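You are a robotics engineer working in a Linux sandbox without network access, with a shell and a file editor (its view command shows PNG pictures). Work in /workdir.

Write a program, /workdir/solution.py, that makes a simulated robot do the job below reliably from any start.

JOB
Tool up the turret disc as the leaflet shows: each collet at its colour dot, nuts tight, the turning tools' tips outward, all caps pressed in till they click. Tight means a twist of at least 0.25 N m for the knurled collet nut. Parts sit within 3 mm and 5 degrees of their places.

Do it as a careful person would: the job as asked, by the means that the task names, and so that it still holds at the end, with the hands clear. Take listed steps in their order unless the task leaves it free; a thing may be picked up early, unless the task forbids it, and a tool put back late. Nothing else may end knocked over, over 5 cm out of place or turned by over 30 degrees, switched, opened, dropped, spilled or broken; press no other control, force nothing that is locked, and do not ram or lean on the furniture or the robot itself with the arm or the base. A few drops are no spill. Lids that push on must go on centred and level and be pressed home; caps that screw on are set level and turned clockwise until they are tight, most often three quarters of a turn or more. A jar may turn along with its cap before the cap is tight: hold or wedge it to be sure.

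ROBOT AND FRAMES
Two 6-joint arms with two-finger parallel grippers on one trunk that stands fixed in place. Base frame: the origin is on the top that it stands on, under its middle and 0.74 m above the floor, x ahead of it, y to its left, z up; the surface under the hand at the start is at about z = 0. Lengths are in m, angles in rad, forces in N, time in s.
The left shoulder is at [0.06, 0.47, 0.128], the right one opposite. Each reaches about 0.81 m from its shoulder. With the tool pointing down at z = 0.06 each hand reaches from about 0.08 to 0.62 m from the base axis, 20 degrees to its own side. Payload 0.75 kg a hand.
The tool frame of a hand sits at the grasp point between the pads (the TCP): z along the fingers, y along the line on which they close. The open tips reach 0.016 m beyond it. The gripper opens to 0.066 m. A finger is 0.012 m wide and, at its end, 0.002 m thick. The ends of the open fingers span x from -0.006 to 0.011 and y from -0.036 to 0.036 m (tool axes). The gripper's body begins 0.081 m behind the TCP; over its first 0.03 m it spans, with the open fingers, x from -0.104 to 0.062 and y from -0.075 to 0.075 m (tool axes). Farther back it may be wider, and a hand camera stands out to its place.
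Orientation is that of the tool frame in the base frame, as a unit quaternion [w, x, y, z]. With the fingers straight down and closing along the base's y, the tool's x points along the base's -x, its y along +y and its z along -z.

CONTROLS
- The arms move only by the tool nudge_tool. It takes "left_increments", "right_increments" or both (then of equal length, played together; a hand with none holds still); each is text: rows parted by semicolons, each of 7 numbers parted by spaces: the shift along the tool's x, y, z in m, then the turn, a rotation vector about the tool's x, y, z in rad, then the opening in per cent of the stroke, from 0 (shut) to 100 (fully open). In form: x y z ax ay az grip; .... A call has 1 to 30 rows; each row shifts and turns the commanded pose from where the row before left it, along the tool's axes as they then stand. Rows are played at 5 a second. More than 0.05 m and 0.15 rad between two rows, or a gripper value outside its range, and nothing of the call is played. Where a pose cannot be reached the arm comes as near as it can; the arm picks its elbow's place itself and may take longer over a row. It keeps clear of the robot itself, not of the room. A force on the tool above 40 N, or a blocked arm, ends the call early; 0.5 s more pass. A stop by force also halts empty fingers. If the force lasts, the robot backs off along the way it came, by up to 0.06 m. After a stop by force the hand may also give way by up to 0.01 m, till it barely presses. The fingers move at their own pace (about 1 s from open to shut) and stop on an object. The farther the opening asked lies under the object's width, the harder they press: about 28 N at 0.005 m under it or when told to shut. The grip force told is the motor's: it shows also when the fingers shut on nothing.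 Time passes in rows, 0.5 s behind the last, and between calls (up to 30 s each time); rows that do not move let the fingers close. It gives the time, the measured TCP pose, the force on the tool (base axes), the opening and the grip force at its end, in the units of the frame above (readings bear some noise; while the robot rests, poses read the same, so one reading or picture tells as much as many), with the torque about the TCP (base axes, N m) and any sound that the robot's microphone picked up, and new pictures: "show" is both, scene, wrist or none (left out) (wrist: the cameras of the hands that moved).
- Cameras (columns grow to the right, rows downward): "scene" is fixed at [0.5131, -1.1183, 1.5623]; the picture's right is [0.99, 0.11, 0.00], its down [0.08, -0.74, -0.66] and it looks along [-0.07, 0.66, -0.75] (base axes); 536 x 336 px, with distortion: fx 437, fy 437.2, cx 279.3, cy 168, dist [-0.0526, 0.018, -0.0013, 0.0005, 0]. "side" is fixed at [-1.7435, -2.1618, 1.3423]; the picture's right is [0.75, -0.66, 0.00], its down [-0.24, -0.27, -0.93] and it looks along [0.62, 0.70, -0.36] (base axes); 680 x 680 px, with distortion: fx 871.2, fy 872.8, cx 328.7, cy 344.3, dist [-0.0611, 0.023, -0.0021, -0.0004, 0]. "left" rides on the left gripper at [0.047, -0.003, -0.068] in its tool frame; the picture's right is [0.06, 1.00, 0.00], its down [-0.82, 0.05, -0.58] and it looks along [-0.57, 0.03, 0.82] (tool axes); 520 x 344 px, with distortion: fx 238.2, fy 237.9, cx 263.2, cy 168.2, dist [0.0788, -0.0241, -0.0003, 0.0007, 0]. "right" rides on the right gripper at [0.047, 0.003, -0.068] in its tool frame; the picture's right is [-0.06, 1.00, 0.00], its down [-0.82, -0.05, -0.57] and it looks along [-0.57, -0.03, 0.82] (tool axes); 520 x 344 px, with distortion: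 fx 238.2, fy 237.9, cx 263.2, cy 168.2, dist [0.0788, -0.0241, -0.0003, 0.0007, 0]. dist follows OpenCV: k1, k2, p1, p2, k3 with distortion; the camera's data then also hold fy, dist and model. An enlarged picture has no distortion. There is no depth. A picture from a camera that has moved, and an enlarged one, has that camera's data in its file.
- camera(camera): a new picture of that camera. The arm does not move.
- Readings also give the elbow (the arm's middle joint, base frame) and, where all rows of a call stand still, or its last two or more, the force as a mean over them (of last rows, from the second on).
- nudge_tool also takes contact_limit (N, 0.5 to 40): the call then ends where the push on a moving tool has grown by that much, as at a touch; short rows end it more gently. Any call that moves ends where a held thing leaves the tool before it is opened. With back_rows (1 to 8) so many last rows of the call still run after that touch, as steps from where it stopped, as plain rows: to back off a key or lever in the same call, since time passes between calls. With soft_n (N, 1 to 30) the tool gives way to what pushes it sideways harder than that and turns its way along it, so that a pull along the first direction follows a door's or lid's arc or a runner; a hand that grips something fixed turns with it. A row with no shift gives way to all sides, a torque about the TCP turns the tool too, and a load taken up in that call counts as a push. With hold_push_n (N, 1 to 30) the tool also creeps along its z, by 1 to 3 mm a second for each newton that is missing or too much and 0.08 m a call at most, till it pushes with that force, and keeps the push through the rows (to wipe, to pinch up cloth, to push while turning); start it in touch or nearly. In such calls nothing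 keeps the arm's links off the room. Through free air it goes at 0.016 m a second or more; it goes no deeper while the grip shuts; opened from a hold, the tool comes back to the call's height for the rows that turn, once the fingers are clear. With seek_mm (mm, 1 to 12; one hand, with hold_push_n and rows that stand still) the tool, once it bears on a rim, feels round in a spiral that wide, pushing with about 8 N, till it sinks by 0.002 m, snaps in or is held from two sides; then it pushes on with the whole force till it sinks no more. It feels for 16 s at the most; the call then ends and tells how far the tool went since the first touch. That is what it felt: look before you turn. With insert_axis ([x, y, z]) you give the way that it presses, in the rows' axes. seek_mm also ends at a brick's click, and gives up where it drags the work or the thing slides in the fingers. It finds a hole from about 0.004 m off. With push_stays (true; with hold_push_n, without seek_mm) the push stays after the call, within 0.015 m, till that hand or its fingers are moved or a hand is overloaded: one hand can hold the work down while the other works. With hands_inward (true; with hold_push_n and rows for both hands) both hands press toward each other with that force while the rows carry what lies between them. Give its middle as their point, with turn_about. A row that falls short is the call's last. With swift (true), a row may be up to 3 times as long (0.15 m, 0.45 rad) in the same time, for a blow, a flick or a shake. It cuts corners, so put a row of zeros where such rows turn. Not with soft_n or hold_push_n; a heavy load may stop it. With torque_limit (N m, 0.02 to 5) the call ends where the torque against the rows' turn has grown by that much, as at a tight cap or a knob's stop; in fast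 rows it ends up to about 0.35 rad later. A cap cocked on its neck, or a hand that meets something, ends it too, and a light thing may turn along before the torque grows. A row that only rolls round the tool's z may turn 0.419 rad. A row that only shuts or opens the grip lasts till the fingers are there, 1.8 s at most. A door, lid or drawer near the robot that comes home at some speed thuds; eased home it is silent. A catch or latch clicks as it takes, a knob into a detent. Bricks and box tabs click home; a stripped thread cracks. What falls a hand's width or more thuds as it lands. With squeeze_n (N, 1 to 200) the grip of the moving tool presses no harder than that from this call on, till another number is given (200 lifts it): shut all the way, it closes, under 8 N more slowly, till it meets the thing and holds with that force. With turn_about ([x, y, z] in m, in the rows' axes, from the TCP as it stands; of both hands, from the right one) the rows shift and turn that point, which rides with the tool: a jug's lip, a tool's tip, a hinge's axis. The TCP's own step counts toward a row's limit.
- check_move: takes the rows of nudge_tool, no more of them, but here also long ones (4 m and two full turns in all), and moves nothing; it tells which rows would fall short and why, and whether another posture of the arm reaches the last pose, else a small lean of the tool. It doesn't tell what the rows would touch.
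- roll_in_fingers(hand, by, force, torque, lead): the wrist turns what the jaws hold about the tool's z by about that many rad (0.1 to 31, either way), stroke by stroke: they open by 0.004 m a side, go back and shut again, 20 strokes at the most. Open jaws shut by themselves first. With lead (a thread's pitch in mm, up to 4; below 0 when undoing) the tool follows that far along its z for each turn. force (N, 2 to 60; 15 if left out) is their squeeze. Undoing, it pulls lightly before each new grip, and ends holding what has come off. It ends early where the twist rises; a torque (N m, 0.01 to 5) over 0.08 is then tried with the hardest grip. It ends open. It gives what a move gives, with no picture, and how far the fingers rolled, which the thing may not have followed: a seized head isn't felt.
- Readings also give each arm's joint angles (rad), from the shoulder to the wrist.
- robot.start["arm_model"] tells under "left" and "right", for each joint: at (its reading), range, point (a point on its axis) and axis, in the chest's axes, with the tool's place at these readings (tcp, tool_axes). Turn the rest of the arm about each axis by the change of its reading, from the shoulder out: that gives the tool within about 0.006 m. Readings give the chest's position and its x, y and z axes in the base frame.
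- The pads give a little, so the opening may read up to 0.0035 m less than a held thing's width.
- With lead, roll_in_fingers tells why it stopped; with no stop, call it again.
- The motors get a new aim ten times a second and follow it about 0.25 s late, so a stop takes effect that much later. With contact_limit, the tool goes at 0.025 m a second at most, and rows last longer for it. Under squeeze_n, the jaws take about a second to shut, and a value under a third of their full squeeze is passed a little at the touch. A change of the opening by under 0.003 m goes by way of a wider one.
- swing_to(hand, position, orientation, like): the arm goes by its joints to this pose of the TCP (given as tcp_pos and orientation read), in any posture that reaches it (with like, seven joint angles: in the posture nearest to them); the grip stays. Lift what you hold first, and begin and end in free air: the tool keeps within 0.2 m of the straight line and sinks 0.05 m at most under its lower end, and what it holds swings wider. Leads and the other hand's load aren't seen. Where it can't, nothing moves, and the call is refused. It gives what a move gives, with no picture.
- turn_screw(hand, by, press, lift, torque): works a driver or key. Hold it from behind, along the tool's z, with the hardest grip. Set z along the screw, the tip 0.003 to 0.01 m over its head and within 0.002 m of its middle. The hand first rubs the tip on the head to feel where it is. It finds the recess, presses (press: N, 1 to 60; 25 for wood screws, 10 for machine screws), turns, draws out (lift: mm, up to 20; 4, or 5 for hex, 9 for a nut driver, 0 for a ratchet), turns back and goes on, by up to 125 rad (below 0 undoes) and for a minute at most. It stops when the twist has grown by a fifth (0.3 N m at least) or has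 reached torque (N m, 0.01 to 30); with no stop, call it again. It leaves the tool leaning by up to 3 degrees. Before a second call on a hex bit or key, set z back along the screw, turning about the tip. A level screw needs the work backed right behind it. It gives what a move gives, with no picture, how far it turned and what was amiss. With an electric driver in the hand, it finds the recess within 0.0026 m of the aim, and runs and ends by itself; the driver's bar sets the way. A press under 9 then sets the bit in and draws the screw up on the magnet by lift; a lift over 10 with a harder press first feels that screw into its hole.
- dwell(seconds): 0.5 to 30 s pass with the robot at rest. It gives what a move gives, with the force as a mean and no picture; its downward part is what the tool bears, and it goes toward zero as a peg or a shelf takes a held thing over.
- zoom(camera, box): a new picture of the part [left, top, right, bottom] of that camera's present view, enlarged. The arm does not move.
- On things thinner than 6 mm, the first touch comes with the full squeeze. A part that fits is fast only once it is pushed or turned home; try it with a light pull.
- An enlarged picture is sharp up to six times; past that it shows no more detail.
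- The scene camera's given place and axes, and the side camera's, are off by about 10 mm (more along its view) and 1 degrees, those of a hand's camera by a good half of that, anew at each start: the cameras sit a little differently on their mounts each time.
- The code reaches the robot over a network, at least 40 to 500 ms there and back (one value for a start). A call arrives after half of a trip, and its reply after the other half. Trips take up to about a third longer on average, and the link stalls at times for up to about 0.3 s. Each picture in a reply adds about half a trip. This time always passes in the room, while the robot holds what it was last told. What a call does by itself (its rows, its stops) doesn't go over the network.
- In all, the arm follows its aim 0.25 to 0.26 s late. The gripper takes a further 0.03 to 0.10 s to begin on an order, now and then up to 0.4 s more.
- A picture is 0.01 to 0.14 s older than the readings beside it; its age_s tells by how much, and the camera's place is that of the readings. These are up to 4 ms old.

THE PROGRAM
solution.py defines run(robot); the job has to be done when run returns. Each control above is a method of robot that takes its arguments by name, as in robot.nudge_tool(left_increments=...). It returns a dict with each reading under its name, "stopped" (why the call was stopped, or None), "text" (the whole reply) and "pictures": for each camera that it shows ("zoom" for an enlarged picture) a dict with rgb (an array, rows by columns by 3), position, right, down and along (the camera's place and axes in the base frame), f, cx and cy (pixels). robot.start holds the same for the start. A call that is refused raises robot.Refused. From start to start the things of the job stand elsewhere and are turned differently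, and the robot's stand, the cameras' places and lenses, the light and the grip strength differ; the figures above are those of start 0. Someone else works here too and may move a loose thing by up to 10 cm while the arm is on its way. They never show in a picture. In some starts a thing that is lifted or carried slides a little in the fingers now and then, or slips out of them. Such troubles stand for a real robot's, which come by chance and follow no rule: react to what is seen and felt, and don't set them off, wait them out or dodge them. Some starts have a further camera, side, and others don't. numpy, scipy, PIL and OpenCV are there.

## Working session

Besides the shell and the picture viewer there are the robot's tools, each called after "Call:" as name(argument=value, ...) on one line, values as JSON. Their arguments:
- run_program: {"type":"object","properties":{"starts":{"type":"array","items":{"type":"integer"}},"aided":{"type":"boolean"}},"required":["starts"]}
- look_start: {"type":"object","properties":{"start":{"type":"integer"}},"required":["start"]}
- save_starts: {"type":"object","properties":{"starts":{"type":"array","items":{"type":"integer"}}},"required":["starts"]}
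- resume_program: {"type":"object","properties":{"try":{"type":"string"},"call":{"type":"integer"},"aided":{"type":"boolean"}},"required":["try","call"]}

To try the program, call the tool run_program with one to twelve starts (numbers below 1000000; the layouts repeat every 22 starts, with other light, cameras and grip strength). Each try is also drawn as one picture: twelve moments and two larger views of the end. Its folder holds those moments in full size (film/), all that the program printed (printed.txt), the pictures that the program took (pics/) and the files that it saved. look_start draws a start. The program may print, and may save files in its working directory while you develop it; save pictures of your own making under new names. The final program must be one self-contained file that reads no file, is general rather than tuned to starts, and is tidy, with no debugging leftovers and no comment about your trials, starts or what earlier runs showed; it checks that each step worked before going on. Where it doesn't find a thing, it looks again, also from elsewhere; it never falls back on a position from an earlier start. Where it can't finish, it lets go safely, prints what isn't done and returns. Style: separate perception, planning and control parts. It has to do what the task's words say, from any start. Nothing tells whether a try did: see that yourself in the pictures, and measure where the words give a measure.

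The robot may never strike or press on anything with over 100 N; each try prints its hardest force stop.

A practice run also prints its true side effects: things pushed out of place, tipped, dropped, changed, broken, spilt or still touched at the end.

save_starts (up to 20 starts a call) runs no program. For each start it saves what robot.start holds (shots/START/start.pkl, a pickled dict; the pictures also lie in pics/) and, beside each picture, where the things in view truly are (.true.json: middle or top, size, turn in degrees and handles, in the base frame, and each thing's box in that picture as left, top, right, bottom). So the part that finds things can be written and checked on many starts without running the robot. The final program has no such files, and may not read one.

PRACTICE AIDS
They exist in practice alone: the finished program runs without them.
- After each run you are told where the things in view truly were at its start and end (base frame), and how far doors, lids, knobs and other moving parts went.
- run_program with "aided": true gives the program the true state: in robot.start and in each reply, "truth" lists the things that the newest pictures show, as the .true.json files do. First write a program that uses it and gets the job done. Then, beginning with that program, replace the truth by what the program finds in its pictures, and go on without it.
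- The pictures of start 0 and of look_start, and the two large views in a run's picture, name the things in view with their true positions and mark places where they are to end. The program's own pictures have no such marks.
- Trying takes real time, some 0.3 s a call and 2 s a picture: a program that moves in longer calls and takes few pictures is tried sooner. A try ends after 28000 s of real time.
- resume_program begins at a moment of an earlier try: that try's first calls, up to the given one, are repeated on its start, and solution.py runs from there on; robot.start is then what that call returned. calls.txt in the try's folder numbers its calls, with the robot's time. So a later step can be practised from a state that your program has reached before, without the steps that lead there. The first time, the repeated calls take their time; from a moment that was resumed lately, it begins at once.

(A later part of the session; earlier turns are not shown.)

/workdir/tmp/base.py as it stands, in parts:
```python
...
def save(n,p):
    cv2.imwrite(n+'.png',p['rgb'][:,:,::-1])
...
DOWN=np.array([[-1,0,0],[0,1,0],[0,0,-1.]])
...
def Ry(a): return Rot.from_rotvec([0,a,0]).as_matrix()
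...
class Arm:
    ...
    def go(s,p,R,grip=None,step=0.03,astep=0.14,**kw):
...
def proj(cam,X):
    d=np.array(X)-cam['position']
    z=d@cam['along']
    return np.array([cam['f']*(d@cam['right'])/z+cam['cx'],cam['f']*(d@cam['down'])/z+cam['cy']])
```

Call:
run_program(starts=[0])

```text
start 0: the program ran to its end; ended at 11 s after 5 calls; force stops 0; side effects: none; picture: runs/003_start0/film.png
truly, at the start (base frame, m): collet holder middle [0.351, 0.59, 0.037], turned -6.0 degrees; red collet middle [0.386, -0.119, 0.038], turned -90.0 degrees; gold spot drill middle [0.452, -0.098, 0.037], turned -90.0 degrees; collet holder middle [0.215, 0.288, 0.023], turned 144.0 degrees; yellow collet middle [0.386, -0.194, 0.038], turned -90.0 degrees; black twist drill middle [0.452, -0.146, 0.042], turned -90.0 degrees; collet holder middle [0.226, 0.214, 0.037], turned -161.0 degrees; green collet middle [0.386, -0.269, 0.038], turned -90.0 degrees; silver reamer middle [0.452, -0.194, 0.041], turned -90.0 degrees; turning holder middle [0.626, 0.483, 0.037], turned 120.0 degrees; black facing tool middle [0.443, -0.242, 0.039], turned -90.0 degrees; turning holder middle [0.532, 0.228, 0.037], turned -162.0 degrees; silver threading tool middle [0.444, -0.29, 0.039], turned -90.0 degrees; knurled collet nut middle [0.208, 0.031, 0.013], turned -90.0 degrees; knurled collet nut middle [0.293, -0.125, 0.013], turned 59.0 degrees; knurled collet nut middle [0.248, -0.215, 0.013], turned 95.0 degrees
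truly, at the end (base frame, m): collet holder middle [0.351, 0.59, 0.037], turned -6.0 degrees; red collet middle [0.386, -0.119, 0.038], turned -90.0 degrees; gold spot drill middle [0.452, -0.098, 0.037], turned -90.0 degrees; collet holder middle [0.215, 0.288, 0.023], turned 144.0 degrees; yellow collet middle [0.386, -0.194, 0.038], turned -90.0 degrees; black twist drill middle [0.452, -0.146, 0.042], turned -90.0 degrees; collet holder middle [0.226, 0.214, 0.037], turned -161.0 degrees; green collet middle [0.386, -0.269, 0.038], turned -90.0 degrees; silver reamer middle [0.452, -0.194, 0.041], turned -90.0 degrees; turning holder middle [0.626, 0.483, 0.037], turned 120.0 degrees; black facing tool middle [0.443, -0.242, 0.039], turned -90.0 degrees; turning holder middle [0.532, 0.228, 0.037], turned -162.0 degrees; silver threading tool middle [0.444, -0.29, 0.039], turned -90.0 degrees; knurled collet nut middle [0.208, 0.031, 0.013], turned -90.0 degrees; knurled collet nut middle [0.293, -0.125, 0.013], turned 59.0 degrees; knurled collet nut middle [0.248, -0.215, 0.013], turned 95.0 degrees
t: 4.5
left_tcp_pos: [0.2512, 0.4496, 0.2998]
left_orientation: [-0.002, -0.002, 1.0, -0.005]
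left_wrist_force: [3.4, -0.7, 1.8]
left_wrist_torque: [0.05, -0.13, 0.06]
left_finger_gap: 0.066
left_finger_force: 0.1
left_joint angles: [0.094, -0.517, 0.0, 1.813, 0.012, 1.847, 0.101]
left_elbow: [-0.036, 0.479, 0.418]
right_tcp_pos: [0.3757, -0.0214, 0.2712]
right_orientation: [0.196, 0.001, 0.981, -0.003]
right_wrist_force: [-2.2, -4.5, -1.4]
right_wrist_torque: [0.22, -0.13, 0.11]
right_finger_gap: 0.066
right_finger_force: 0.1
right_joint angles: [1.082, 0.778, 0.0, 0.244, -0.372, 1.909, 0.922]
right_elbow: [0.179, -0.2462, 0.3001]
right hand out of reach, approached as far as the arm can: row 5 (row 5: the arm is stretched; short by 0.03 m and 0.105 rad)
right joints allow a turn about the tool's z of: [2.094, -3.84]
chest position: [-0.0002, 0.0001, 0.128]
chest axes: [[1.0, 0.0, 0.0], [0.0, 1.0, 0.0], [0.0, 0.0, 1.0]]
t: 5.5
left_tcp_pos: [0.2511, 0.4496, 0.2998]
left_orientation: [-0.002, -0.002, 1.0, -0.005]
left_wrist_force: [1.9, -0.2, 0.8]
left_wrist_torque: [0.07, -0.14, 0.03]
left_finger_gap: 0.066
left_finger_force: 0.0
left_joint angles: [0.094, -0.517, 0.0, 1.813, 0.012, 1.847, 0.101]
left_elbow: [-0.036, 0.479, 0.418]
right_tcp_pos: [0.3758, -0.0214, 0.2714]
right_orientation: [0.196, 0.001, 0.981, -0.003]
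right_wrist_force: [-1.3, -2.1, -0.6]
right_wrist_torque: [-0.01, 0.07, 0.01]
right_finger_gap: 0.066
right_finger_force: 0.1
right_joint angles: [1.082, 0.782, 0.0, 0.237, -0.372, 1.911, 0.92]
right_elbow: [0.179, -0.2459, 0.299]
right hand out of reach, approached as far as the arm can: row 1 (row 1: the arm is stretched; short by 0.02 m and 0.017 rad)
right joints allow a turn about the tool's z of: [2.094, -3.84]
chest position: [-0.0002, 0.0001, 0.128]
chest axes: [[1.0, 0.0, 0.0], [0.0, 1.0, 0.0], [0.0, 0.0, 1.0]]
```

View /workdir/runs/003_start0/z_side.png

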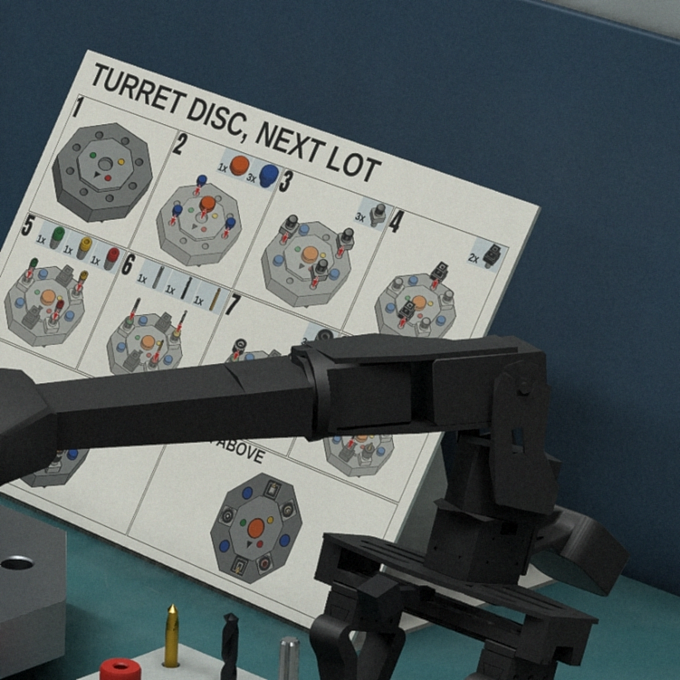

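View /workdir/runs/003_start0/b.png

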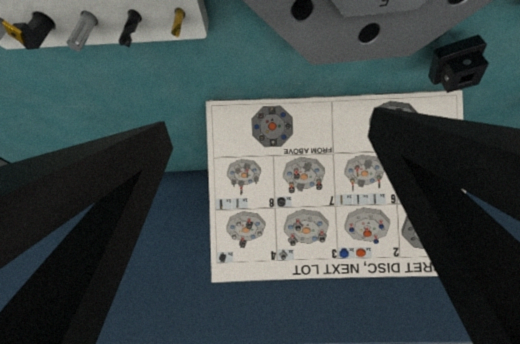

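```bash
cd /workdir; cat tmp/base.py > solution.py; cat >> solution.py <<'E'
def run(robot):
    L=Arm(robot,'left'); R=Arm(robot,'right')
    R.go([0.2,-0.35,0.25],DOWN)
    r=L.go([0.42,0.10,0.24],Ry(-0.5)@DOWN,show='wrist'); print(r['text'])
    save('a',r['pictures']['left'])
    r=L.go([0.48,0.10,0.24],Ry(-0.9)@DOWN,show='wrist'); print(r['text'])
    save('b',r['pictures']['left'])
    r=L.go([0.42,0.10,0.22],Ry(-1.2)@DOWN,show='wrist'); print(r['text'])
    save('c',r['pictures']['left'])
E
```

```text
(no output)
```

Call:
run_program(starts=[0])

```text
start 0: the program ran to its end; ended at 7 s after 4 calls; force stops 0; side effects: none; picture: runs/004_start0/film.png
truly, at the start (base frame, m): collet holder middle [0.351, 0.59, 0.037], turned -6.0 degrees; red collet middle [0.386, -0.119, 0.038], turned -90.0 degrees; gold spot drill middle [0.452, -0.098, 0.037], turned -90.0 degrees; collet holder middle [0.215, 0.288, 0.023], turned 144.0 degrees; yellow collet middle [0.386, -0.194, 0.038], turned -90.0 degrees; black twist drill middle [0.452, -0.146, 0.042], turned -90.0 degrees; collet holder middle [0.226, 0.214, 0.037], turned -161.0 degrees; green collet middle [0.386, -0.269, 0.038], turned -90.0 degrees; silver reamer middle [0.452, -0.194, 0.041], turned -90.0 degrees; turning holder middle [0.626, 0.483, 0.037], turned 120.0 degrees; black facing tool middle [0.443, -0.242, 0.039], turned -90.0 degrees; turning holder middle [0.532, 0.228, 0.037], turned -162.0 degrees; silver threading tool middle [0.444, -0.29, 0.039], turned -90.0 degrees; knurled collet nut middle [0.208, 0.031, 0.013], turned -90.0 degrees; knurled collet nut middle [0.293, -0.125, 0.013], turned 59.0 degrees; knurled collet nut middle [0.248, -0.215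, 0.013], turned 95.0 degrees
truly, at the end (base frame, m): collet holder middle [0.351, 0.59, 0.037], turned -6.0 degrees; red collet middle [0.386, -0.119, 0.038], turned -90.0 degrees; collet holder middle [0.215, 0.288, 0.023], turned 144.0 degrees; yellow collet middle [0.386, -0.194, 0.038], turned -90.0 degrees; black twist drill middle [0.452, -0.146, 0.042], turned -90.0 degrees; collet holder middle [0.226, 0.214, 0.037], turned -161.0 degrees; green collet middle [0.386, -0.269, 0.038], turned -90.0 degrees; silver reamer middle [0.452, -0.194, 0.041], turned -90.0 degrees; turning holder middle [0.626, 0.483, 0.037], turned 120.0 degrees; black facing tool middle [0.443, -0.242, 0.039], turned -90.0 degrees; turning holder middle [0.532, 0.228, 0.037], turned -162.0 degrees; silver threading tool middle [0.444, -0.29, 0.039], turned -90.0 degrees; knurled collet nut middle [0.208, 0.031, 0.013], turned -90.0 degrees; knurled collet nut middle [0.293, -0.125, 0.013], turned 59.0 degrees; knurled collet nut middle [0.248, -0.215, 0.013], turned 95.0 degrees; blue blanking cap middle [0.126, 0.239, 0.012], turned 167.0 degrees
t: 4.3
left_tcp_pos: [0.4184, 0.1044, 0.24]
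left_orientation: [0.242, 0.0, 0.97, 0.001]
left_wrist_force: [-5.7, 9.5, -4.3]
left_wrist_torque: [0.08, 0.17, 0.04]
left_finger_gap: 0.066
left_finger_force: 0.1
left_joint angles: [0.946, 0.326, 0.0, 1.168, -0.401, 1.365, 0.97]
left_elbow: [0.149, 0.3461, 0.393]
right_tcp_pos: [0.2013, -0.3481, 0.2512]
right_orientation: [0.003, -0.001, 1.0, 0.004]
right_wrist_force: [3.7, 4.1, 3.2]
right_wrist_torque: [0.1, -0.21, -0.01]
right_finger_gap: 0.066
right_finger_force: 0.1
right_joint angles: [0.709, -0.572, 0.0, 2.014, 0.003, 1.691, 0.707]
right_elbow: [-0.0252, -0.5429, 0.4119]
left joints allow a turn about the tool's z of: [4.014, -2.094]
chest position: [-0.0002, 0.0001, 0.128]
chest axes: [[1.0, 0.0, 0.0], [0.0, 1.0, 0.0], [0.0, 0.0, 1.0]]
t: 5.8
left_tcp_pos: [0.4782, 0.099, 0.2444]
left_orientation: [0.433, -0.003, 0.901, -0.003]
left_wrist_force: [1.8, -2.3, 3.5]
left_wrist_torque: [0.09, 0.17, 0.17]
left_finger_gap: 0.066
left_finger_force: 0.1
left_joint angles: [0.955, 0.335, 0.0, 1.311, -0.822, 1.047, 1.223]
left_elbow: [0.15, 0.344, 0.392]
right_tcp_pos: [0.2011, -0.3482, 0.251]
right_orientation: [0.003, -0.001, 1.0, 0.004]
right_wrist_force: [3.7, 2.6, 2.9]
right_wrist_torque: [0.1, -0.22, -0.03]
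right_finger_gap: 0.066
right_finger_force: 0.0
right_joint angles: [0.709, -0.572, 0.0, 2.016, 0.003, 1.691, 0.707]
right_elbow: [-0.0252, -0.5429, 0.4119]
left joints allow a turn about the tool's z of: [4.189, -1.745]
chest position: [-0.0002, 0.0001, 0.128]
chest axes: [[1.0, 0.0, 0.0], [0.0, 1.0, 0.0], [0.0, 0.0, 1.0]]
t: 7.2
left_tcp_pos: [0.4204, 0.0967, 0.2116]
left_orientation: [0.559, 0.002, 0.829, 0.002]
left_wrist_force: [4.6, -9.3, -2.0]
left_wrist_torque: [-0.1, 0.07, -0.16]
left_finger_gap: 0.066
left_finger_force: 0.0
left_joint angles: [1.131, 0.264, 0.0, 1.703, -1.344, 1.038, 1.812]
left_elbow: [0.1181, 0.3472, 0.402]
right_tcp_pos: [0.201, -0.3484, 0.2508]
right_orientation: [0.002, -0.001, 1.0, 0.004]
right_wrist_force: [3.7, 4.0, 3.1]
right_wrist_torque: [0.07, -0.2, -0.03]
right_finger_gap: 0.066
right_finger_force: 0.0
right_joint angles: [0.709, -0.572, 0.0, 2.016, 0.003, 1.691, 0.707]
right_elbow: [-0.026, -0.543, 0.412]
left joints allow a turn about the tool's z of: [4.887, -1.222]
chest position: [-0.0002, 0.0001, 0.128]
chest axes: [[1.0, 0.0, 0.0], [0.0, 1.0, 0.0], [0.0, 0.0, 1.0]]
```

```bash
cd /workdir; python3 -c "
import cv2,numpy as np,glob
d=sorted(glob.glob('runs/*'))[-1]
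cv2.imwrite('tmp/v.png',np.hstack([cv2.imread(d+'/'+n+'.png') for n in 'abc']))"
```

```text
(no output)
```

View /workdir/tmp/v.png

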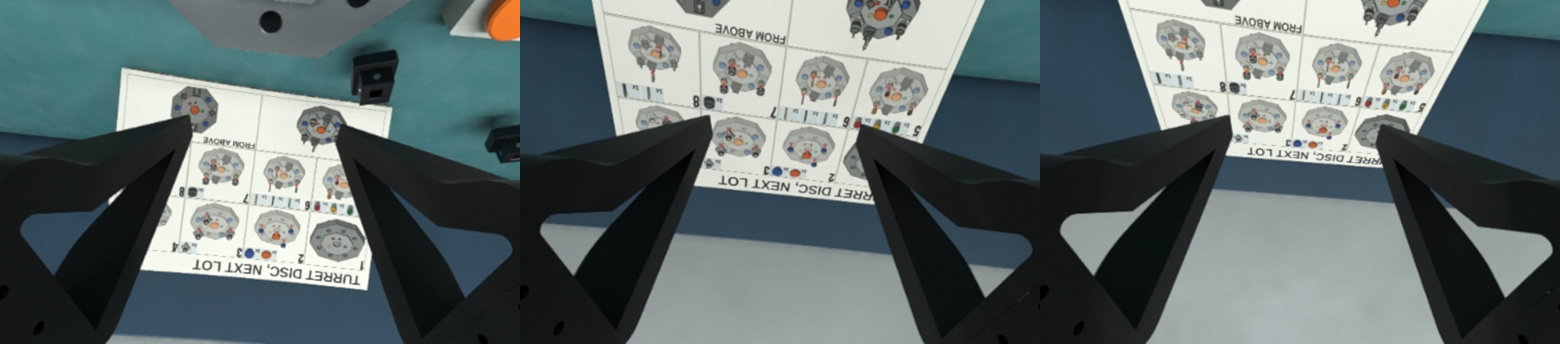

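```bash
cd /workdir; cat tmp/base.py > solution.py; cat >> solution.py <<'E'
def run(robot):
    L=Arm(robot,'left'); R=Arm(robot,'right')
    R.go([0.2,-0.35,0.25],DOWN)
    r=L.go([0.42,0.10,0.24],Ry(-0.5)@DOWN)
    r=L.go([0.48,0.10,0.24],Ry(-0.9)@DOWN)
    def z(n,u,v,w=65):
        h=w*2/3
        u=min(max(u,w),520-w); v=min(max(v,h),344-h)
        save(n,robot.zoom(camera='left',box=[int(u-w),int(v-h),int(u+w),int(v+h)])['pictures']['zoom'])
    z('p8',135,62); z('p7',220,78); z('p6',300,90); z('p5',378,100); z('p3',220,142); z('p2',288,150)
    r=L.go([0.42,0.10,0.22],Ry(-1.2)@DOWN)
    z('p4',152,112)
    r=L.go([0.50,0.10,0.17],Ry(-0.65)@DOWN,show='wrist'); save('a',r['pictures']['left'])
    z('pa',170,70,75); z('pf',360,90,75)
E
```

```text
(no output)
```

Call:
run_program(starts=[0])

```text
start 0: the program ran to its end; ended at 12 s after 14 calls; force stops 0; side effects: none; picture: runs/005_start0/film.png
truly, at the start (base frame, m): collet holder middle [0.351, 0.59, 0.037], turned -6.0 degrees; red collet middle [0.386, -0.119, 0.038], turned -90.0 degrees; gold spot drill middle [0.452, -0.098, 0.037], turned -90.0 degrees; collet holder middle [0.215, 0.288, 0.023], turned 144.0 degrees; yellow collet middle [0.386, -0.194, 0.038], turned -90.0 degrees; black twist drill middle [0.452, -0.146, 0.042], turned -90.0 degrees; collet holder middle [0.226, 0.214, 0.037], turned -161.0 degrees; green collet middle [0.386, -0.269, 0.038], turned -90.0 degrees; silver reamer middle [0.452, -0.194, 0.041], turned -90.0 degrees; turning holder middle [0.626, 0.483, 0.037], turned 120.0 degrees; black facing tool middle [0.443, -0.242, 0.039], turned -90.0 degrees; turning holder middle [0.532, 0.228, 0.037], turned -162.0 degrees; silver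 threading tool middle [0.444, -0.29, 0.039], turned -90.0 degrees; knurled collet nut middle [0.208, 0.031, 0.013], turned -90.0 degrees; knurled collet nut middle [0.293, -0.125, 0.013], turned 59.0 degrees; knurled collet nut middle [0.248, -0.215, 0.013], turned 95.0 degrees
truly, at the end (base frame, m): collet holder middle [0.351, 0.59, 0.037], turned -6.0 degrees; red collet middle [0.386, -0.119, 0.038], turned -90.0 degrees; collet holder middle [0.215, 0.288, 0.023], turned 144.0 degrees; yellow collet middle [0.386, -0.194, 0.038], turned -90.0 degrees; black twist drill middle [0.452, -0.146, 0.042], turned -90.0 degrees; collet holder middle [0.226, 0.214, 0.037], turned -161.0 degrees; green collet middle [0.386, -0.269, 0.038], turned -90.0 degrees; silver reamer middle [0.452, -0.194, 0.041], turned -90.0 degrees; turning holder middle [0.626, 0.483, 0.037], turned 120.0 degrees; black facing tool middle [0.443, -0.242, 0.039], turned -90.0 degrees; turning holder middle [0.532, 0.228, 0.037], turned -162.0 degrees; silver threading tool middle [0.444, -0.29, 0.039], turned -90.0 degrees; knurled collet nut middle [0.208, 0.031, 0.013], turned -90.0 degrees; knurled collet nut middle [0.293, -0.125, 0.013], turned 59.0 degrees; knurled collet nut middle [0.248, -0.215, 0.013], turned 95.0 degrees; blue blanking cap middle [0.126, 0.239, 0.012], turned 167.0 degrees
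```

```bash
cd /workdir; python3 -c "
import cv2,numpy as np,glob
d=sorted(glob.glob('runs/*'))[-1]
I=[cv2.resize(cv2.imread(d+'/'+n+'.png'),(520,347))[::-1,::-1] for n in 'p2 p3 p4 p5 p6 p7 p8 pa pf'.split()]
cv2.imwrite('tmp/v.png',np.vstack([np.hstack(I[i:i+3]) for i in (0,3,6)]))"
```

```text
(no output)
```

View /workdir/tmp/v.png

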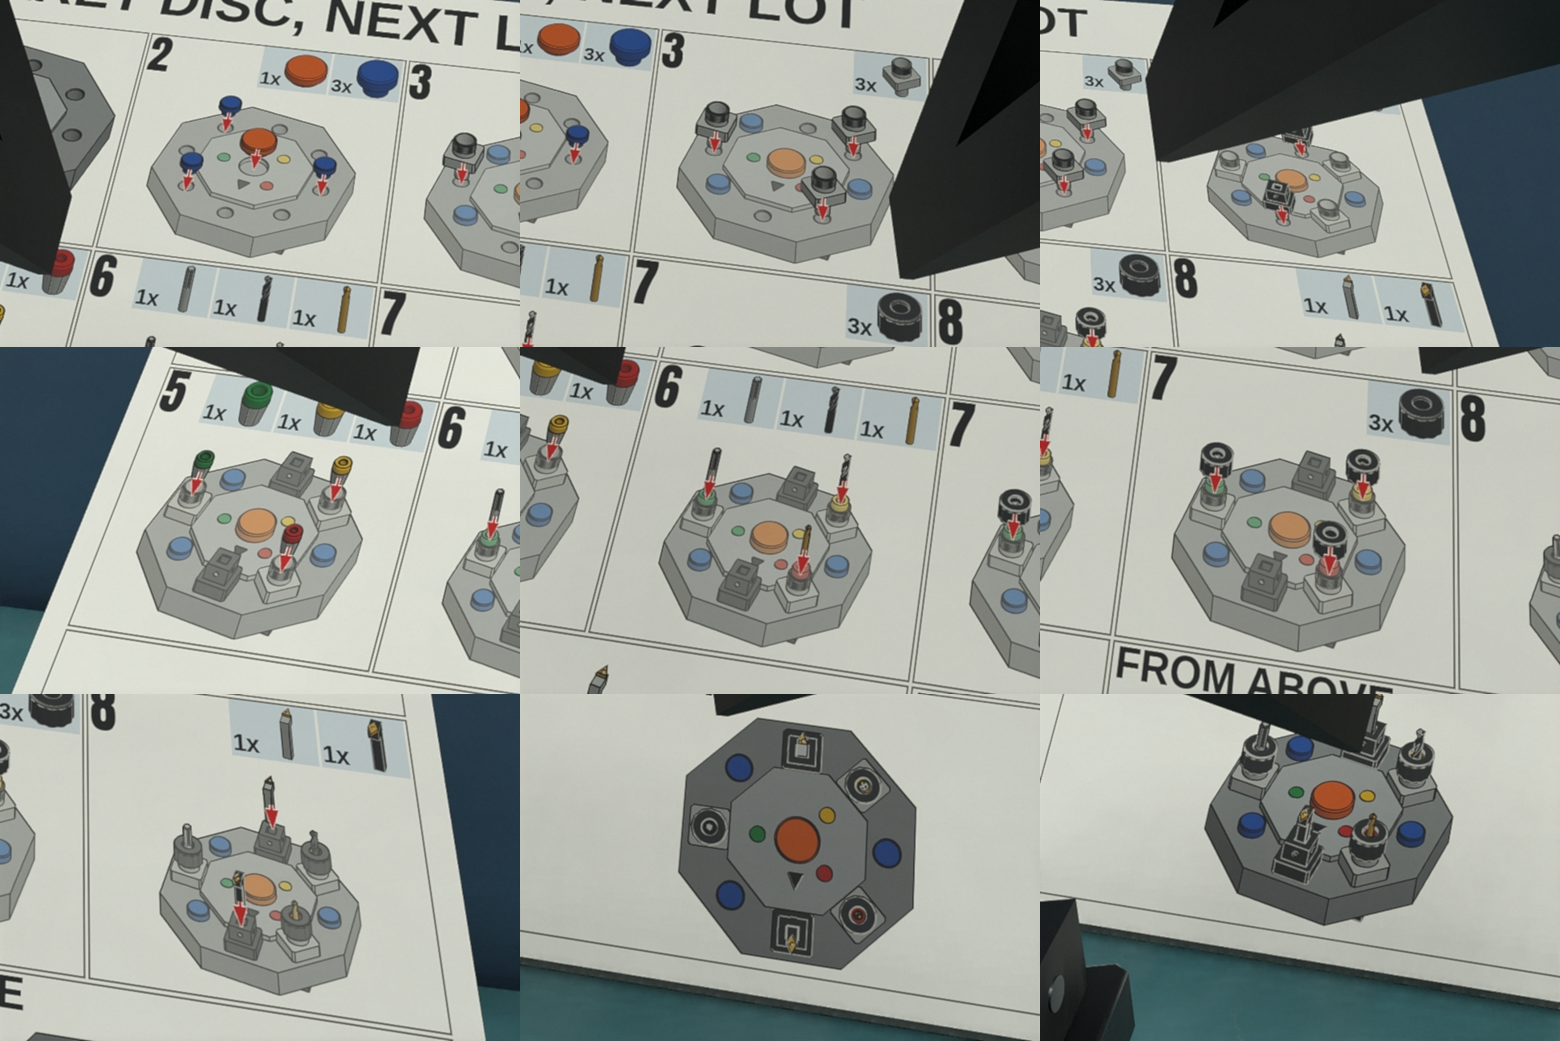

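```bash
cd /workdir; cat > tmp/lay.py <<'E'
import json,glob,numpy as np
names={}
for s in range(20):
    T={}
    for f in glob.glob(f'shots/{s}/pics/*.true.json'):
        j=json.load(open(f))
        for t in j['things']:
            T[(t['name'],tuple(t['centre']))]=t
            names.setdefault(t['name'],set()).add(tuple(t['size']))
            for k in t:
                if k not in('name','centre','size','yaw','tilt','foot_top_z','box'): print('extra',k,t[k])
    out=[]
    for k,t in sorted(T.items()):
        n=t['name']
        if any(w in n for w in('holder','cap','nut')) or n in('red collet','green collet') or 'disc' in n:
            out.append('%s(%d,%d,%d%s)'%(''.join(w[0] for w in n.split()),*[round(1000*c) for c in t['centre']],'' if t['tilt']==0 else ' T%d'%t['tilt']))
    print(s,' '.join(out))
print(names)
E
python3 tmp/lay.py
```

```text
0 ch(215,288,23 T90) ch(226,214,37) ch(351,590,37) gc(386,-269,38) kcn(208,31,13) kcn(248,-215,13) kcn(293,-125,13) rc(386,-119,38) th(532,228,37) th(626,483,37)
1 ch(92,189,37) ch(293,531,37) ch(498,437,37) gc(354,-311,38) kcn(37,-201,13) kcn(91,-80,13) kcn(128,-256,13) rc(310,-167,38) th(184,200,37) th(451,201,37)
2 ch(212,186,37) ch(551,370,37) ch(577,532,37) gc(457,-261,38) kcn(223,-78,13) kcn(283,-6,13) kcn(324,-260,13) rc(411,-119,38) th(112,249,37) th(247,434,23 T90)
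3 ch(271,349,23 T67) ch(347,536,37) ch(481,511,37) gc(370,-285,38) kcn(98,-297,13) kcn(104,-32,13) kcn(248,-217,13) rc(358,-136,38) th(224,221,37) th(608,326,37)
4 ch(180,227,37) ch(213,578,37) ch(561,367,37) gc(334,-231,38) kcn(95,-85,13) kcn(124,-214,13) kcn(231,-224,13) rc(358,-83,38) th(424,543,37) th(478,175,37)
5 ch(193,138,37) ch(552,251,37) ch(564,468,37) gc(430,-366,38) kcn(132,-173,13) kcn(265,-244,13) kcn(277,-112,13) rc(375,-227,38) th(303,385,37) th(596,337,37)
6 ch(165,364,37) ch(536,5,37) ch(594,277,37) gc(417,-376,38) kcn(71,-307,13) kcn(239,-213,13) kcn(332,-315,13) rc(461,-233,38) th(245,439,37) th(566,401,37)
7 ch(510,279,37) ch(551,180,37) ch(577,451,37) gc(384,-242,38) kcn(98,15,13) kcn(296,-211,13) kcn(413,-9,13) rc(419,-96,38) th(139,404,48 T5) th(204,537,37)
8 ch(204,163,37) ch(221,261,37) ch(554,269,37) gc(417,-239,38) kcn(110,-124,13) kcn(133,14,13) kcn(215,-133,13) rc(333,-114,38) th(244,447,23 T90) th(584,409,37)
9 ch(244,315,37) ch(377,605,37) ch(574,406,37) gc(404,-245,38) kcn(90,7,13) kcn(230,-20,13) kcn(258,-220,13) rc(371,-98,38) th(209,573,37) th(520,267,37)
10 ch(211,246,37) ch(326,603,23 T67) ch(581,567,37) gc(393,-134,38) kcn(247,-34,13) kcn(277,-207,13) kcn(309,-138,13) rc(475,-8,38) th(485,259,37) th(603,476,37)
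11 ch(211,260,37) ch(478,343,37) ch(486,233,37) gc(375,-287,38) kcn(141,-274,13) kcn(185,-185,13) kcn(240,-77,13) rc(414,-142,38) th(380,541,37) th(576,483,37)
12 ch(217,438,37) ch(533,184,37) ch(588,488,37) gc(430,-236,38) kcn(206,77,13) kcn(234,-100,13) kcn(280,-224,13) rc(414,-86,38) th(421,629,37) th(551,381,37)
13 bbc(156,136,12) ch(195,409,37) ch(290,207,41 T8) ch(497,37,37) gc(414,-278,38) kcn(39,-302,13) kcn(175,-232,13) kcn(207,-94,13) rc(390,-130,38) th(349,510,37) th(449,177,37)
14 ch(290,288,23 T67) ch(301,457,37) ch(331,584,37) gc(428,-309,38) kcn(159,-52,13) kcn(255,-87,13) kcn(313,-226,13) rc(395,-163,38) th(553,300,37) th(566,564,37)
15 ch(192,118,37) ch(270,207,37) ch(615,359,37) gc(391,-348,38) kcn(148,-164,13) kcn(167,-6,13) kcn(220,-235,13) rc(422,-201,38) th(147,293,23 T90) th(265,441,37)
16 ch(192,138,37) ch(234,432,37) ch(271,139,37) gc(462,-323,38) kcn(241,-272,13) kcn(316,-216,13) kcn(341,-302,13) rc(482,-174,38) th(211,338,37) th(553,357,37)
17 ch(336,626,37) ch(563,514,23 T90) ch(576,428,37) gc(479,-211,38) kcn(158,-59,13) kcn(216,-286,13) kcn(260,-91,13) rc(417,-74,38) th(142,503,45 T2) th(538,256,37)
18 ch(98,213,37) ch(203,354,37) ch(458,236,37) gc(490,-246,38) kcn(147,-179,13) kcn(225,2,13) kcn(255,-71,13) rc(490,-96,38) th(547,193,37) th(589,404,37)
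19 ch(37,277,23 T90) ch(149,201,37) ch(215,695,23 T90) gc(317,-245,38) kcn(110,-107,13) kcn(142,-17,13) kcn(243,-90,13) rc(338,-97,38) th(406,218,37) th(515,408,37)
{'collet holder': {(0.046, 0.046, 0.074)}, 'red collet': {(0.025, 0.025, 0.035)}, 'gold spot drill': {(0.008, 0.008, 0.066)}, 'yellow collet': {(0.025, 0.025, 0.035)}, 'black twist drill': {(0.01, 0.01, 0.076)}, 'green collet': {(0.025, 0.025, 0.035)}, 'silver reamer': {(0.012, 0.012, 0.074)}, 'turning holder': {(0.046, 0.046, 0.074)}, 'black facing tool': {(0.012, 0.029, 0.07)}, 'silver threading tool': {(0.012, 0.028, 0.07)}, 'knurled collet nut': {(0.042, 0.042, 0.026)}, 'blue blanking cap': {(0.032, 0.032, 0.024)}}
```

```bash
cd /workdir; cat tmp/base.py > solution.py; cat >> solution.py <<'E'
def run(robot):
    L=Arm(robot,'left'); R=Arm(robot,'right')
    def z(n,side,X,w=65):
        cam=robot.camera(camera=side)['pictures'][side]
        u,v=proj(cam,X); W=cam['rgb'].shape[1]; H=cam['rgb'].shape[0]
        h=w*H/W
        u=min(max(u,w),W-w); v=min(max(v,h),H-h)
        save(n,robot.zoom(camera=side,box=[int(u-w),int(v-h),int(u+w),int(v+h)])['pictures']['zoom'])
    R.go([0.2,-0.35,0.3],DOWN)
    z('s1','side',[0.39,0.09,0.02],56)
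    z('s2','side',[0.40,-0.2,0.02],56)
    L.go([0.22,0.25,0.16],Ry(-0.1)@DOWN)
    z('l1','left',[0.215,0.26,0.03],100)
    L.go([0.12,0.25,0.14],Ry(-0.2)@DOWN)
    z('l2','left',[0.215,0.26,0.03],100)
    z('l3','left',[0.126,0.239,0.012],60)
    L.go([0.45,0.25,0.2],Ry(-0.2)@DOWN)
    L.go([0.47,0.25,0.14],Ry(-0.4)@DOWN)
    z('l4','left',[0.532,0.228,0.037],70)
    L.go([0.40,0.36,0.16],DOWN)
    z('l5','left',[0.42,0.36,0.03],160)
    L.go([0.38,0.12,0.17],Ry(0.1)@DOWN)
    z('l6','left',[0.39,0.09,0.05],200)
    L.go([0.3,0.3,0.25],DOWN)
    R.go([0.36,-0.2,0.14],Ry(-0.3)@DOWN)
    z('r1','right',[0.42,-0.15,0.04],100)
    z('r2','right',[0.44,-0.26,0.04],80)
    R.go([0.28,-0.125,0.10],DOWN)
    z('r3','right',[0.293,-0.125,0.013],70)
E
```

```text
(no output)
```

Call:
run_program(starts=[0])

```text
start 0: the program ran to its end; ended at 28 s after 32 calls; force stops 0; side effects: none; picture: runs/006_start0/film.png
truly, at the start (base frame, m): collet holder middle [0.351, 0.59, 0.037], turned -6.0 degrees; red collet middle [0.386, -0.119, 0.038], turned -90.0 degrees; gold spot drill middle [0.452, -0.098, 0.037], turned -90.0 degrees; collet holder middle [0.215, 0.288, 0.023], turned 144.0 degrees; yellow collet middle [0.386, -0.194, 0.038], turned -90.0 degrees; black twist drill middle [0.452, -0.146, 0.042], turned -90.0 degrees; collet holder middle [0.226, 0.214, 0.037], turned -161.0 degrees; green collet middle [0.386, -0.269, 0.038], turned -90.0 degrees; silver reamer middle [0.452, -0.194, 0.041], turned -90.0 degrees; turning holder middle [0.626, 0.483, 0.037], turned 120.0 degrees; black facing tool middle [0.443, -0.242, 0.039], turned -90.0 degrees; turning holder middle [0.532, 0.228, 0.037], turned -162.0 degrees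; silver threading tool middle [0.444, -0.29, 0.039], turned -90.0 degrees; knurled collet nut middle [0.208, 0.031, 0.013], turned -90.0 degrees; knurled collet nut middle [0.293, -0.125, 0.013], turned 59.0 degrees; knurled collet nut middle [0.248, -0.215, 0.013], turned 95.0 degrees
truly, at the end (base frame, m): collet holder middle [0.351, 0.59, 0.037], turned -6.0 degrees; red collet middle [0.386, -0.119, 0.038], turned -90.0 degrees; gold spot drill middle [0.452, -0.098, 0.037], turned -90.0 degrees; collet holder middle [0.215, 0.288, 0.023], turned 144.0 degrees; yellow collet middle [0.386, -0.194, 0.038], turned -90.0 degrees; black twist drill middle [0.452, -0.146, 0.042], turned -90.0 degrees; collet holder middle [0.226, 0.214, 0.037], turned -161.0 degrees; green collet middle [0.386, -0.269, 0.038], turned -90.0 degrees; silver reamer middle [0.452, -0.194, 0.041], turned -90.0 degrees; turning holder middle [0.626, 0.483, 0.037], turned 120.0 degrees; black facing tool middle [0.443, -0.242, 0.039], turned -90.0 degrees; turning holder middle [0.532, 0.228, 0.037], turned -162.0 degrees; silver threading tool middle [0.444, -0.29, 0.039], turned -90.0 degrees; knurled collet nut middle [0.208, 0.031, 0.013], turned -90.0 degrees; knurled collet nut middle [0.293, -0.125, 0.013], turned 59.0 degrees; knurled collet nut middle [0.248, -0.215, 0.013], turned 95.0 degrees
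```

```bash
cd /workdir; cat > tmp/mo.py <<'E'
import cv2,numpy as np,glob,sys,os
# usage: mo.py [rundir] ncols names...
a=sys.argv[1:]
d=a.pop(0) if os.path.isdir(a[0]) else sorted(glob.glob('runs/*'))[-1]
nc=int(a.pop(0)); I=[]
W=int(os.environ.get('W',520)); H=int(W*2/3)
for n in a:
    for f in (sorted(glob.glob(d+'/'+n+'.png')) or sorted(glob.glob(d+'/pics/'+n+'.png'))):
        im=cv2.imread(f); s=min(W/im.shape[1],H/im.shape[0]); im=cv2.resize(im,None,fx=s,fy=s,interpolation=cv2.INTER_AREA if s<1 else cv2.INTER_CUBIC)
        c=np.zeros((H,W,3),np.uint8); c[:im.shape[0],:im.shape[1]]=im[:H,:W]
        cv2.putText(c,os.path.basename(f)[:-4],(3,14),0,0.5,(0,255,255),1); I.append(c)
while len(I)%nc: I.append(np.zeros((H,W,3),np.uint8))
cv2.imwrite('tmp/v.png',np.vstack([np.hstack(I[i:i+nc]) for i in range(0,len(I),nc)]))
E
python3 tmp/mo.py 3 'l?' 'r?'
```

```text
(no output)
```

View /workdir/tmp/v.png

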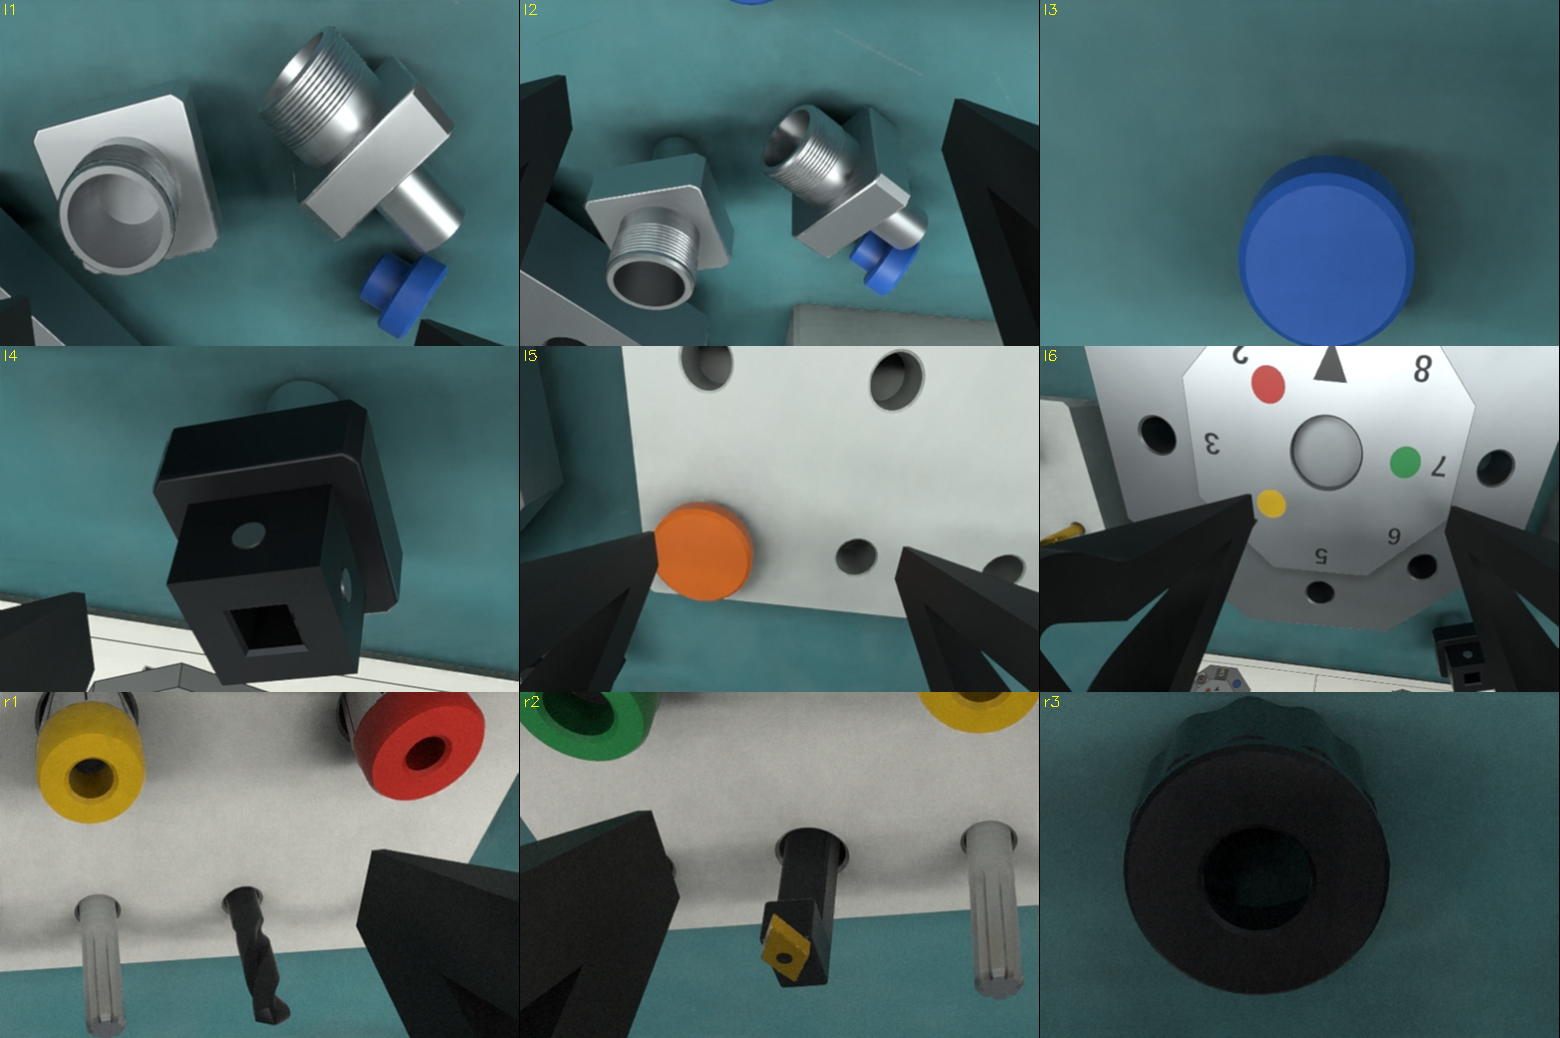

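```bash
cd /workdir; python3 -c "
import cv2,numpy as np,glob
d=sorted(glob.glob('runs/*'))[-1]
cv2.imwrite('tmp/v.png',np.hstack([cv2.imread(d+'/'+n+'.png') for n in ['s1','s2']]))"
```

```text
(no output)
```

View /workdir/tmp/v.png

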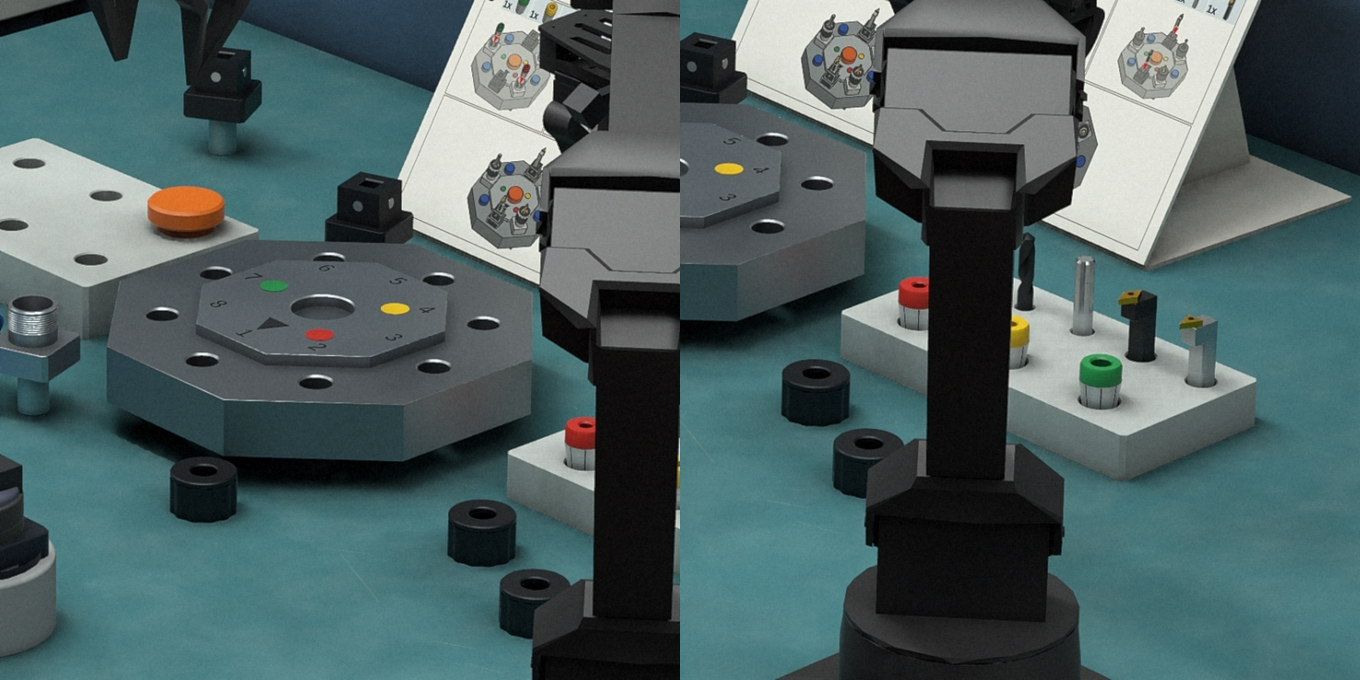

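```bash
cd /workdir; cat tmp/base.py > solution.py; cat >> solution.py <<'E'
def run(robot):
    L=Arm(robot,'left'); R=Arm(robot,'right')
    R.go([0.2,-0.35,0.3],DOWN)
    def look(n):
        r=robot.camera(camera='left'); save(n,r['pictures']['left'])
        import json
        json.dump([t for t in r['truth']],open(n+'.json','w'))
        print(n,[(t['name'],t['centre'],t['size'],t['yaw']) for t in r['truth'] if not any(w in t['name'] for w in('holder','collet','drill','tool','reamer'))])
    L.go([0.42,0.36,0.18],DOWN); look('a')
    L.go([0.40,0.10,0.18],DOWN); look('b')
    L.go([0.2,0.3,0.2],DOWN); look('c')
    L.go([0.36,0.19,0.14],DOWN,grip=0); look('d')
E
```

```text
(no output)
```

Call:
run_program(starts=[0], aided=true)

```text
start 0: the program ran to its end; ended at 14 s after 9 calls; force stops 0; side effects: none; picture: runs/007_start0/film.png
truly, at the start (base frame, m): collet holder middle [0.351, 0.59, 0.037], turned -6.0 degrees; red collet middle [0.386, -0.119, 0.038], turned -90.0 degrees; gold spot drill middle [0.452, -0.098, 0.037], turned -90.0 degrees; collet holder middle [0.215, 0.288, 0.023], turned 144.0 degrees; yellow collet middle [0.386, -0.194, 0.038], turned -90.0 degrees; black twist drill middle [0.452, -0.146, 0.042], turned -90.0 degrees; collet holder middle [0.226, 0.214, 0.037], turned -161.0 degrees; green collet middle [0.386, -0.269, 0.038], turned -90.0 degrees; silver reamer middle [0.452, -0.194, 0.041], turned -90.0 degrees; turning holder middle [0.626, 0.483, 0.037], turned 120.0 degrees; black facing tool middle [0.443, -0.242, 0.039], turned -90.0 degrees; turning holder middle [0.532, 0.228, 0.037], turned -162.0 degrees; silver threading tool middle [0.444, -0.29, 0.039], turned -90.0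 degrees; knurled collet nut middle [0.208, 0.031, 0.013], turned -90.0 degrees; knurled collet nut middle [0.293, -0.125, 0.013], turned 59.0 degrees; knurled collet nut middle [0.248, -0.215, 0.013], turned 95.0 degrees
truly, at the end (base frame, m): collet holder middle [0.351, 0.59, 0.037], turned -6.0 degrees; red collet middle [0.386, -0.119, 0.038], turned -90.0 degrees; collet holder middle [0.215, 0.288, 0.023], turned 144.0 degrees; yellow collet middle [0.386, -0.194, 0.038], turned -90.0 degrees; black twist drill middle [0.452, -0.146, 0.042], turned -90.0 degrees; collet holder middle [0.226, 0.214, 0.037], turned -161.0 degrees; green collet middle [0.386, -0.269, 0.038], turned -90.0 degrees; silver reamer middle [0.452, -0.194, 0.041], turned -90.0 degrees; turning holder middle [0.626, 0.483, 0.037], turned 120.0 degrees; black facing tool middle [0.443, -0.242, 0.039], turned -90.0 degrees; turning holder middle [0.532, 0.228, 0.037], turned -162.0 degrees; silver threading tool middle [0.444, -0.29, 0.039], turned -90.0 degrees; knurled collet nut middle [0.208, 0.031, 0.013], turned -90.0 degrees; knurled collet nut middle [0.293, -0.125, 0.013], turned 59.0 degrees; knurled collet nut middle [0.248, -0.215, 0.013], turned 95.0 degrees; blue blanking cap middle [0.126, 0.239, 0.012], turned 167.0 degrees
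a []
b []
c []
d []
```

```bash
cd /workdir; python3 tmp/mo.py 2 a b c d; cat $(ls -d runs/* | tail -1)/printed.txt
```

```text
a []
b []
c []
d []
```

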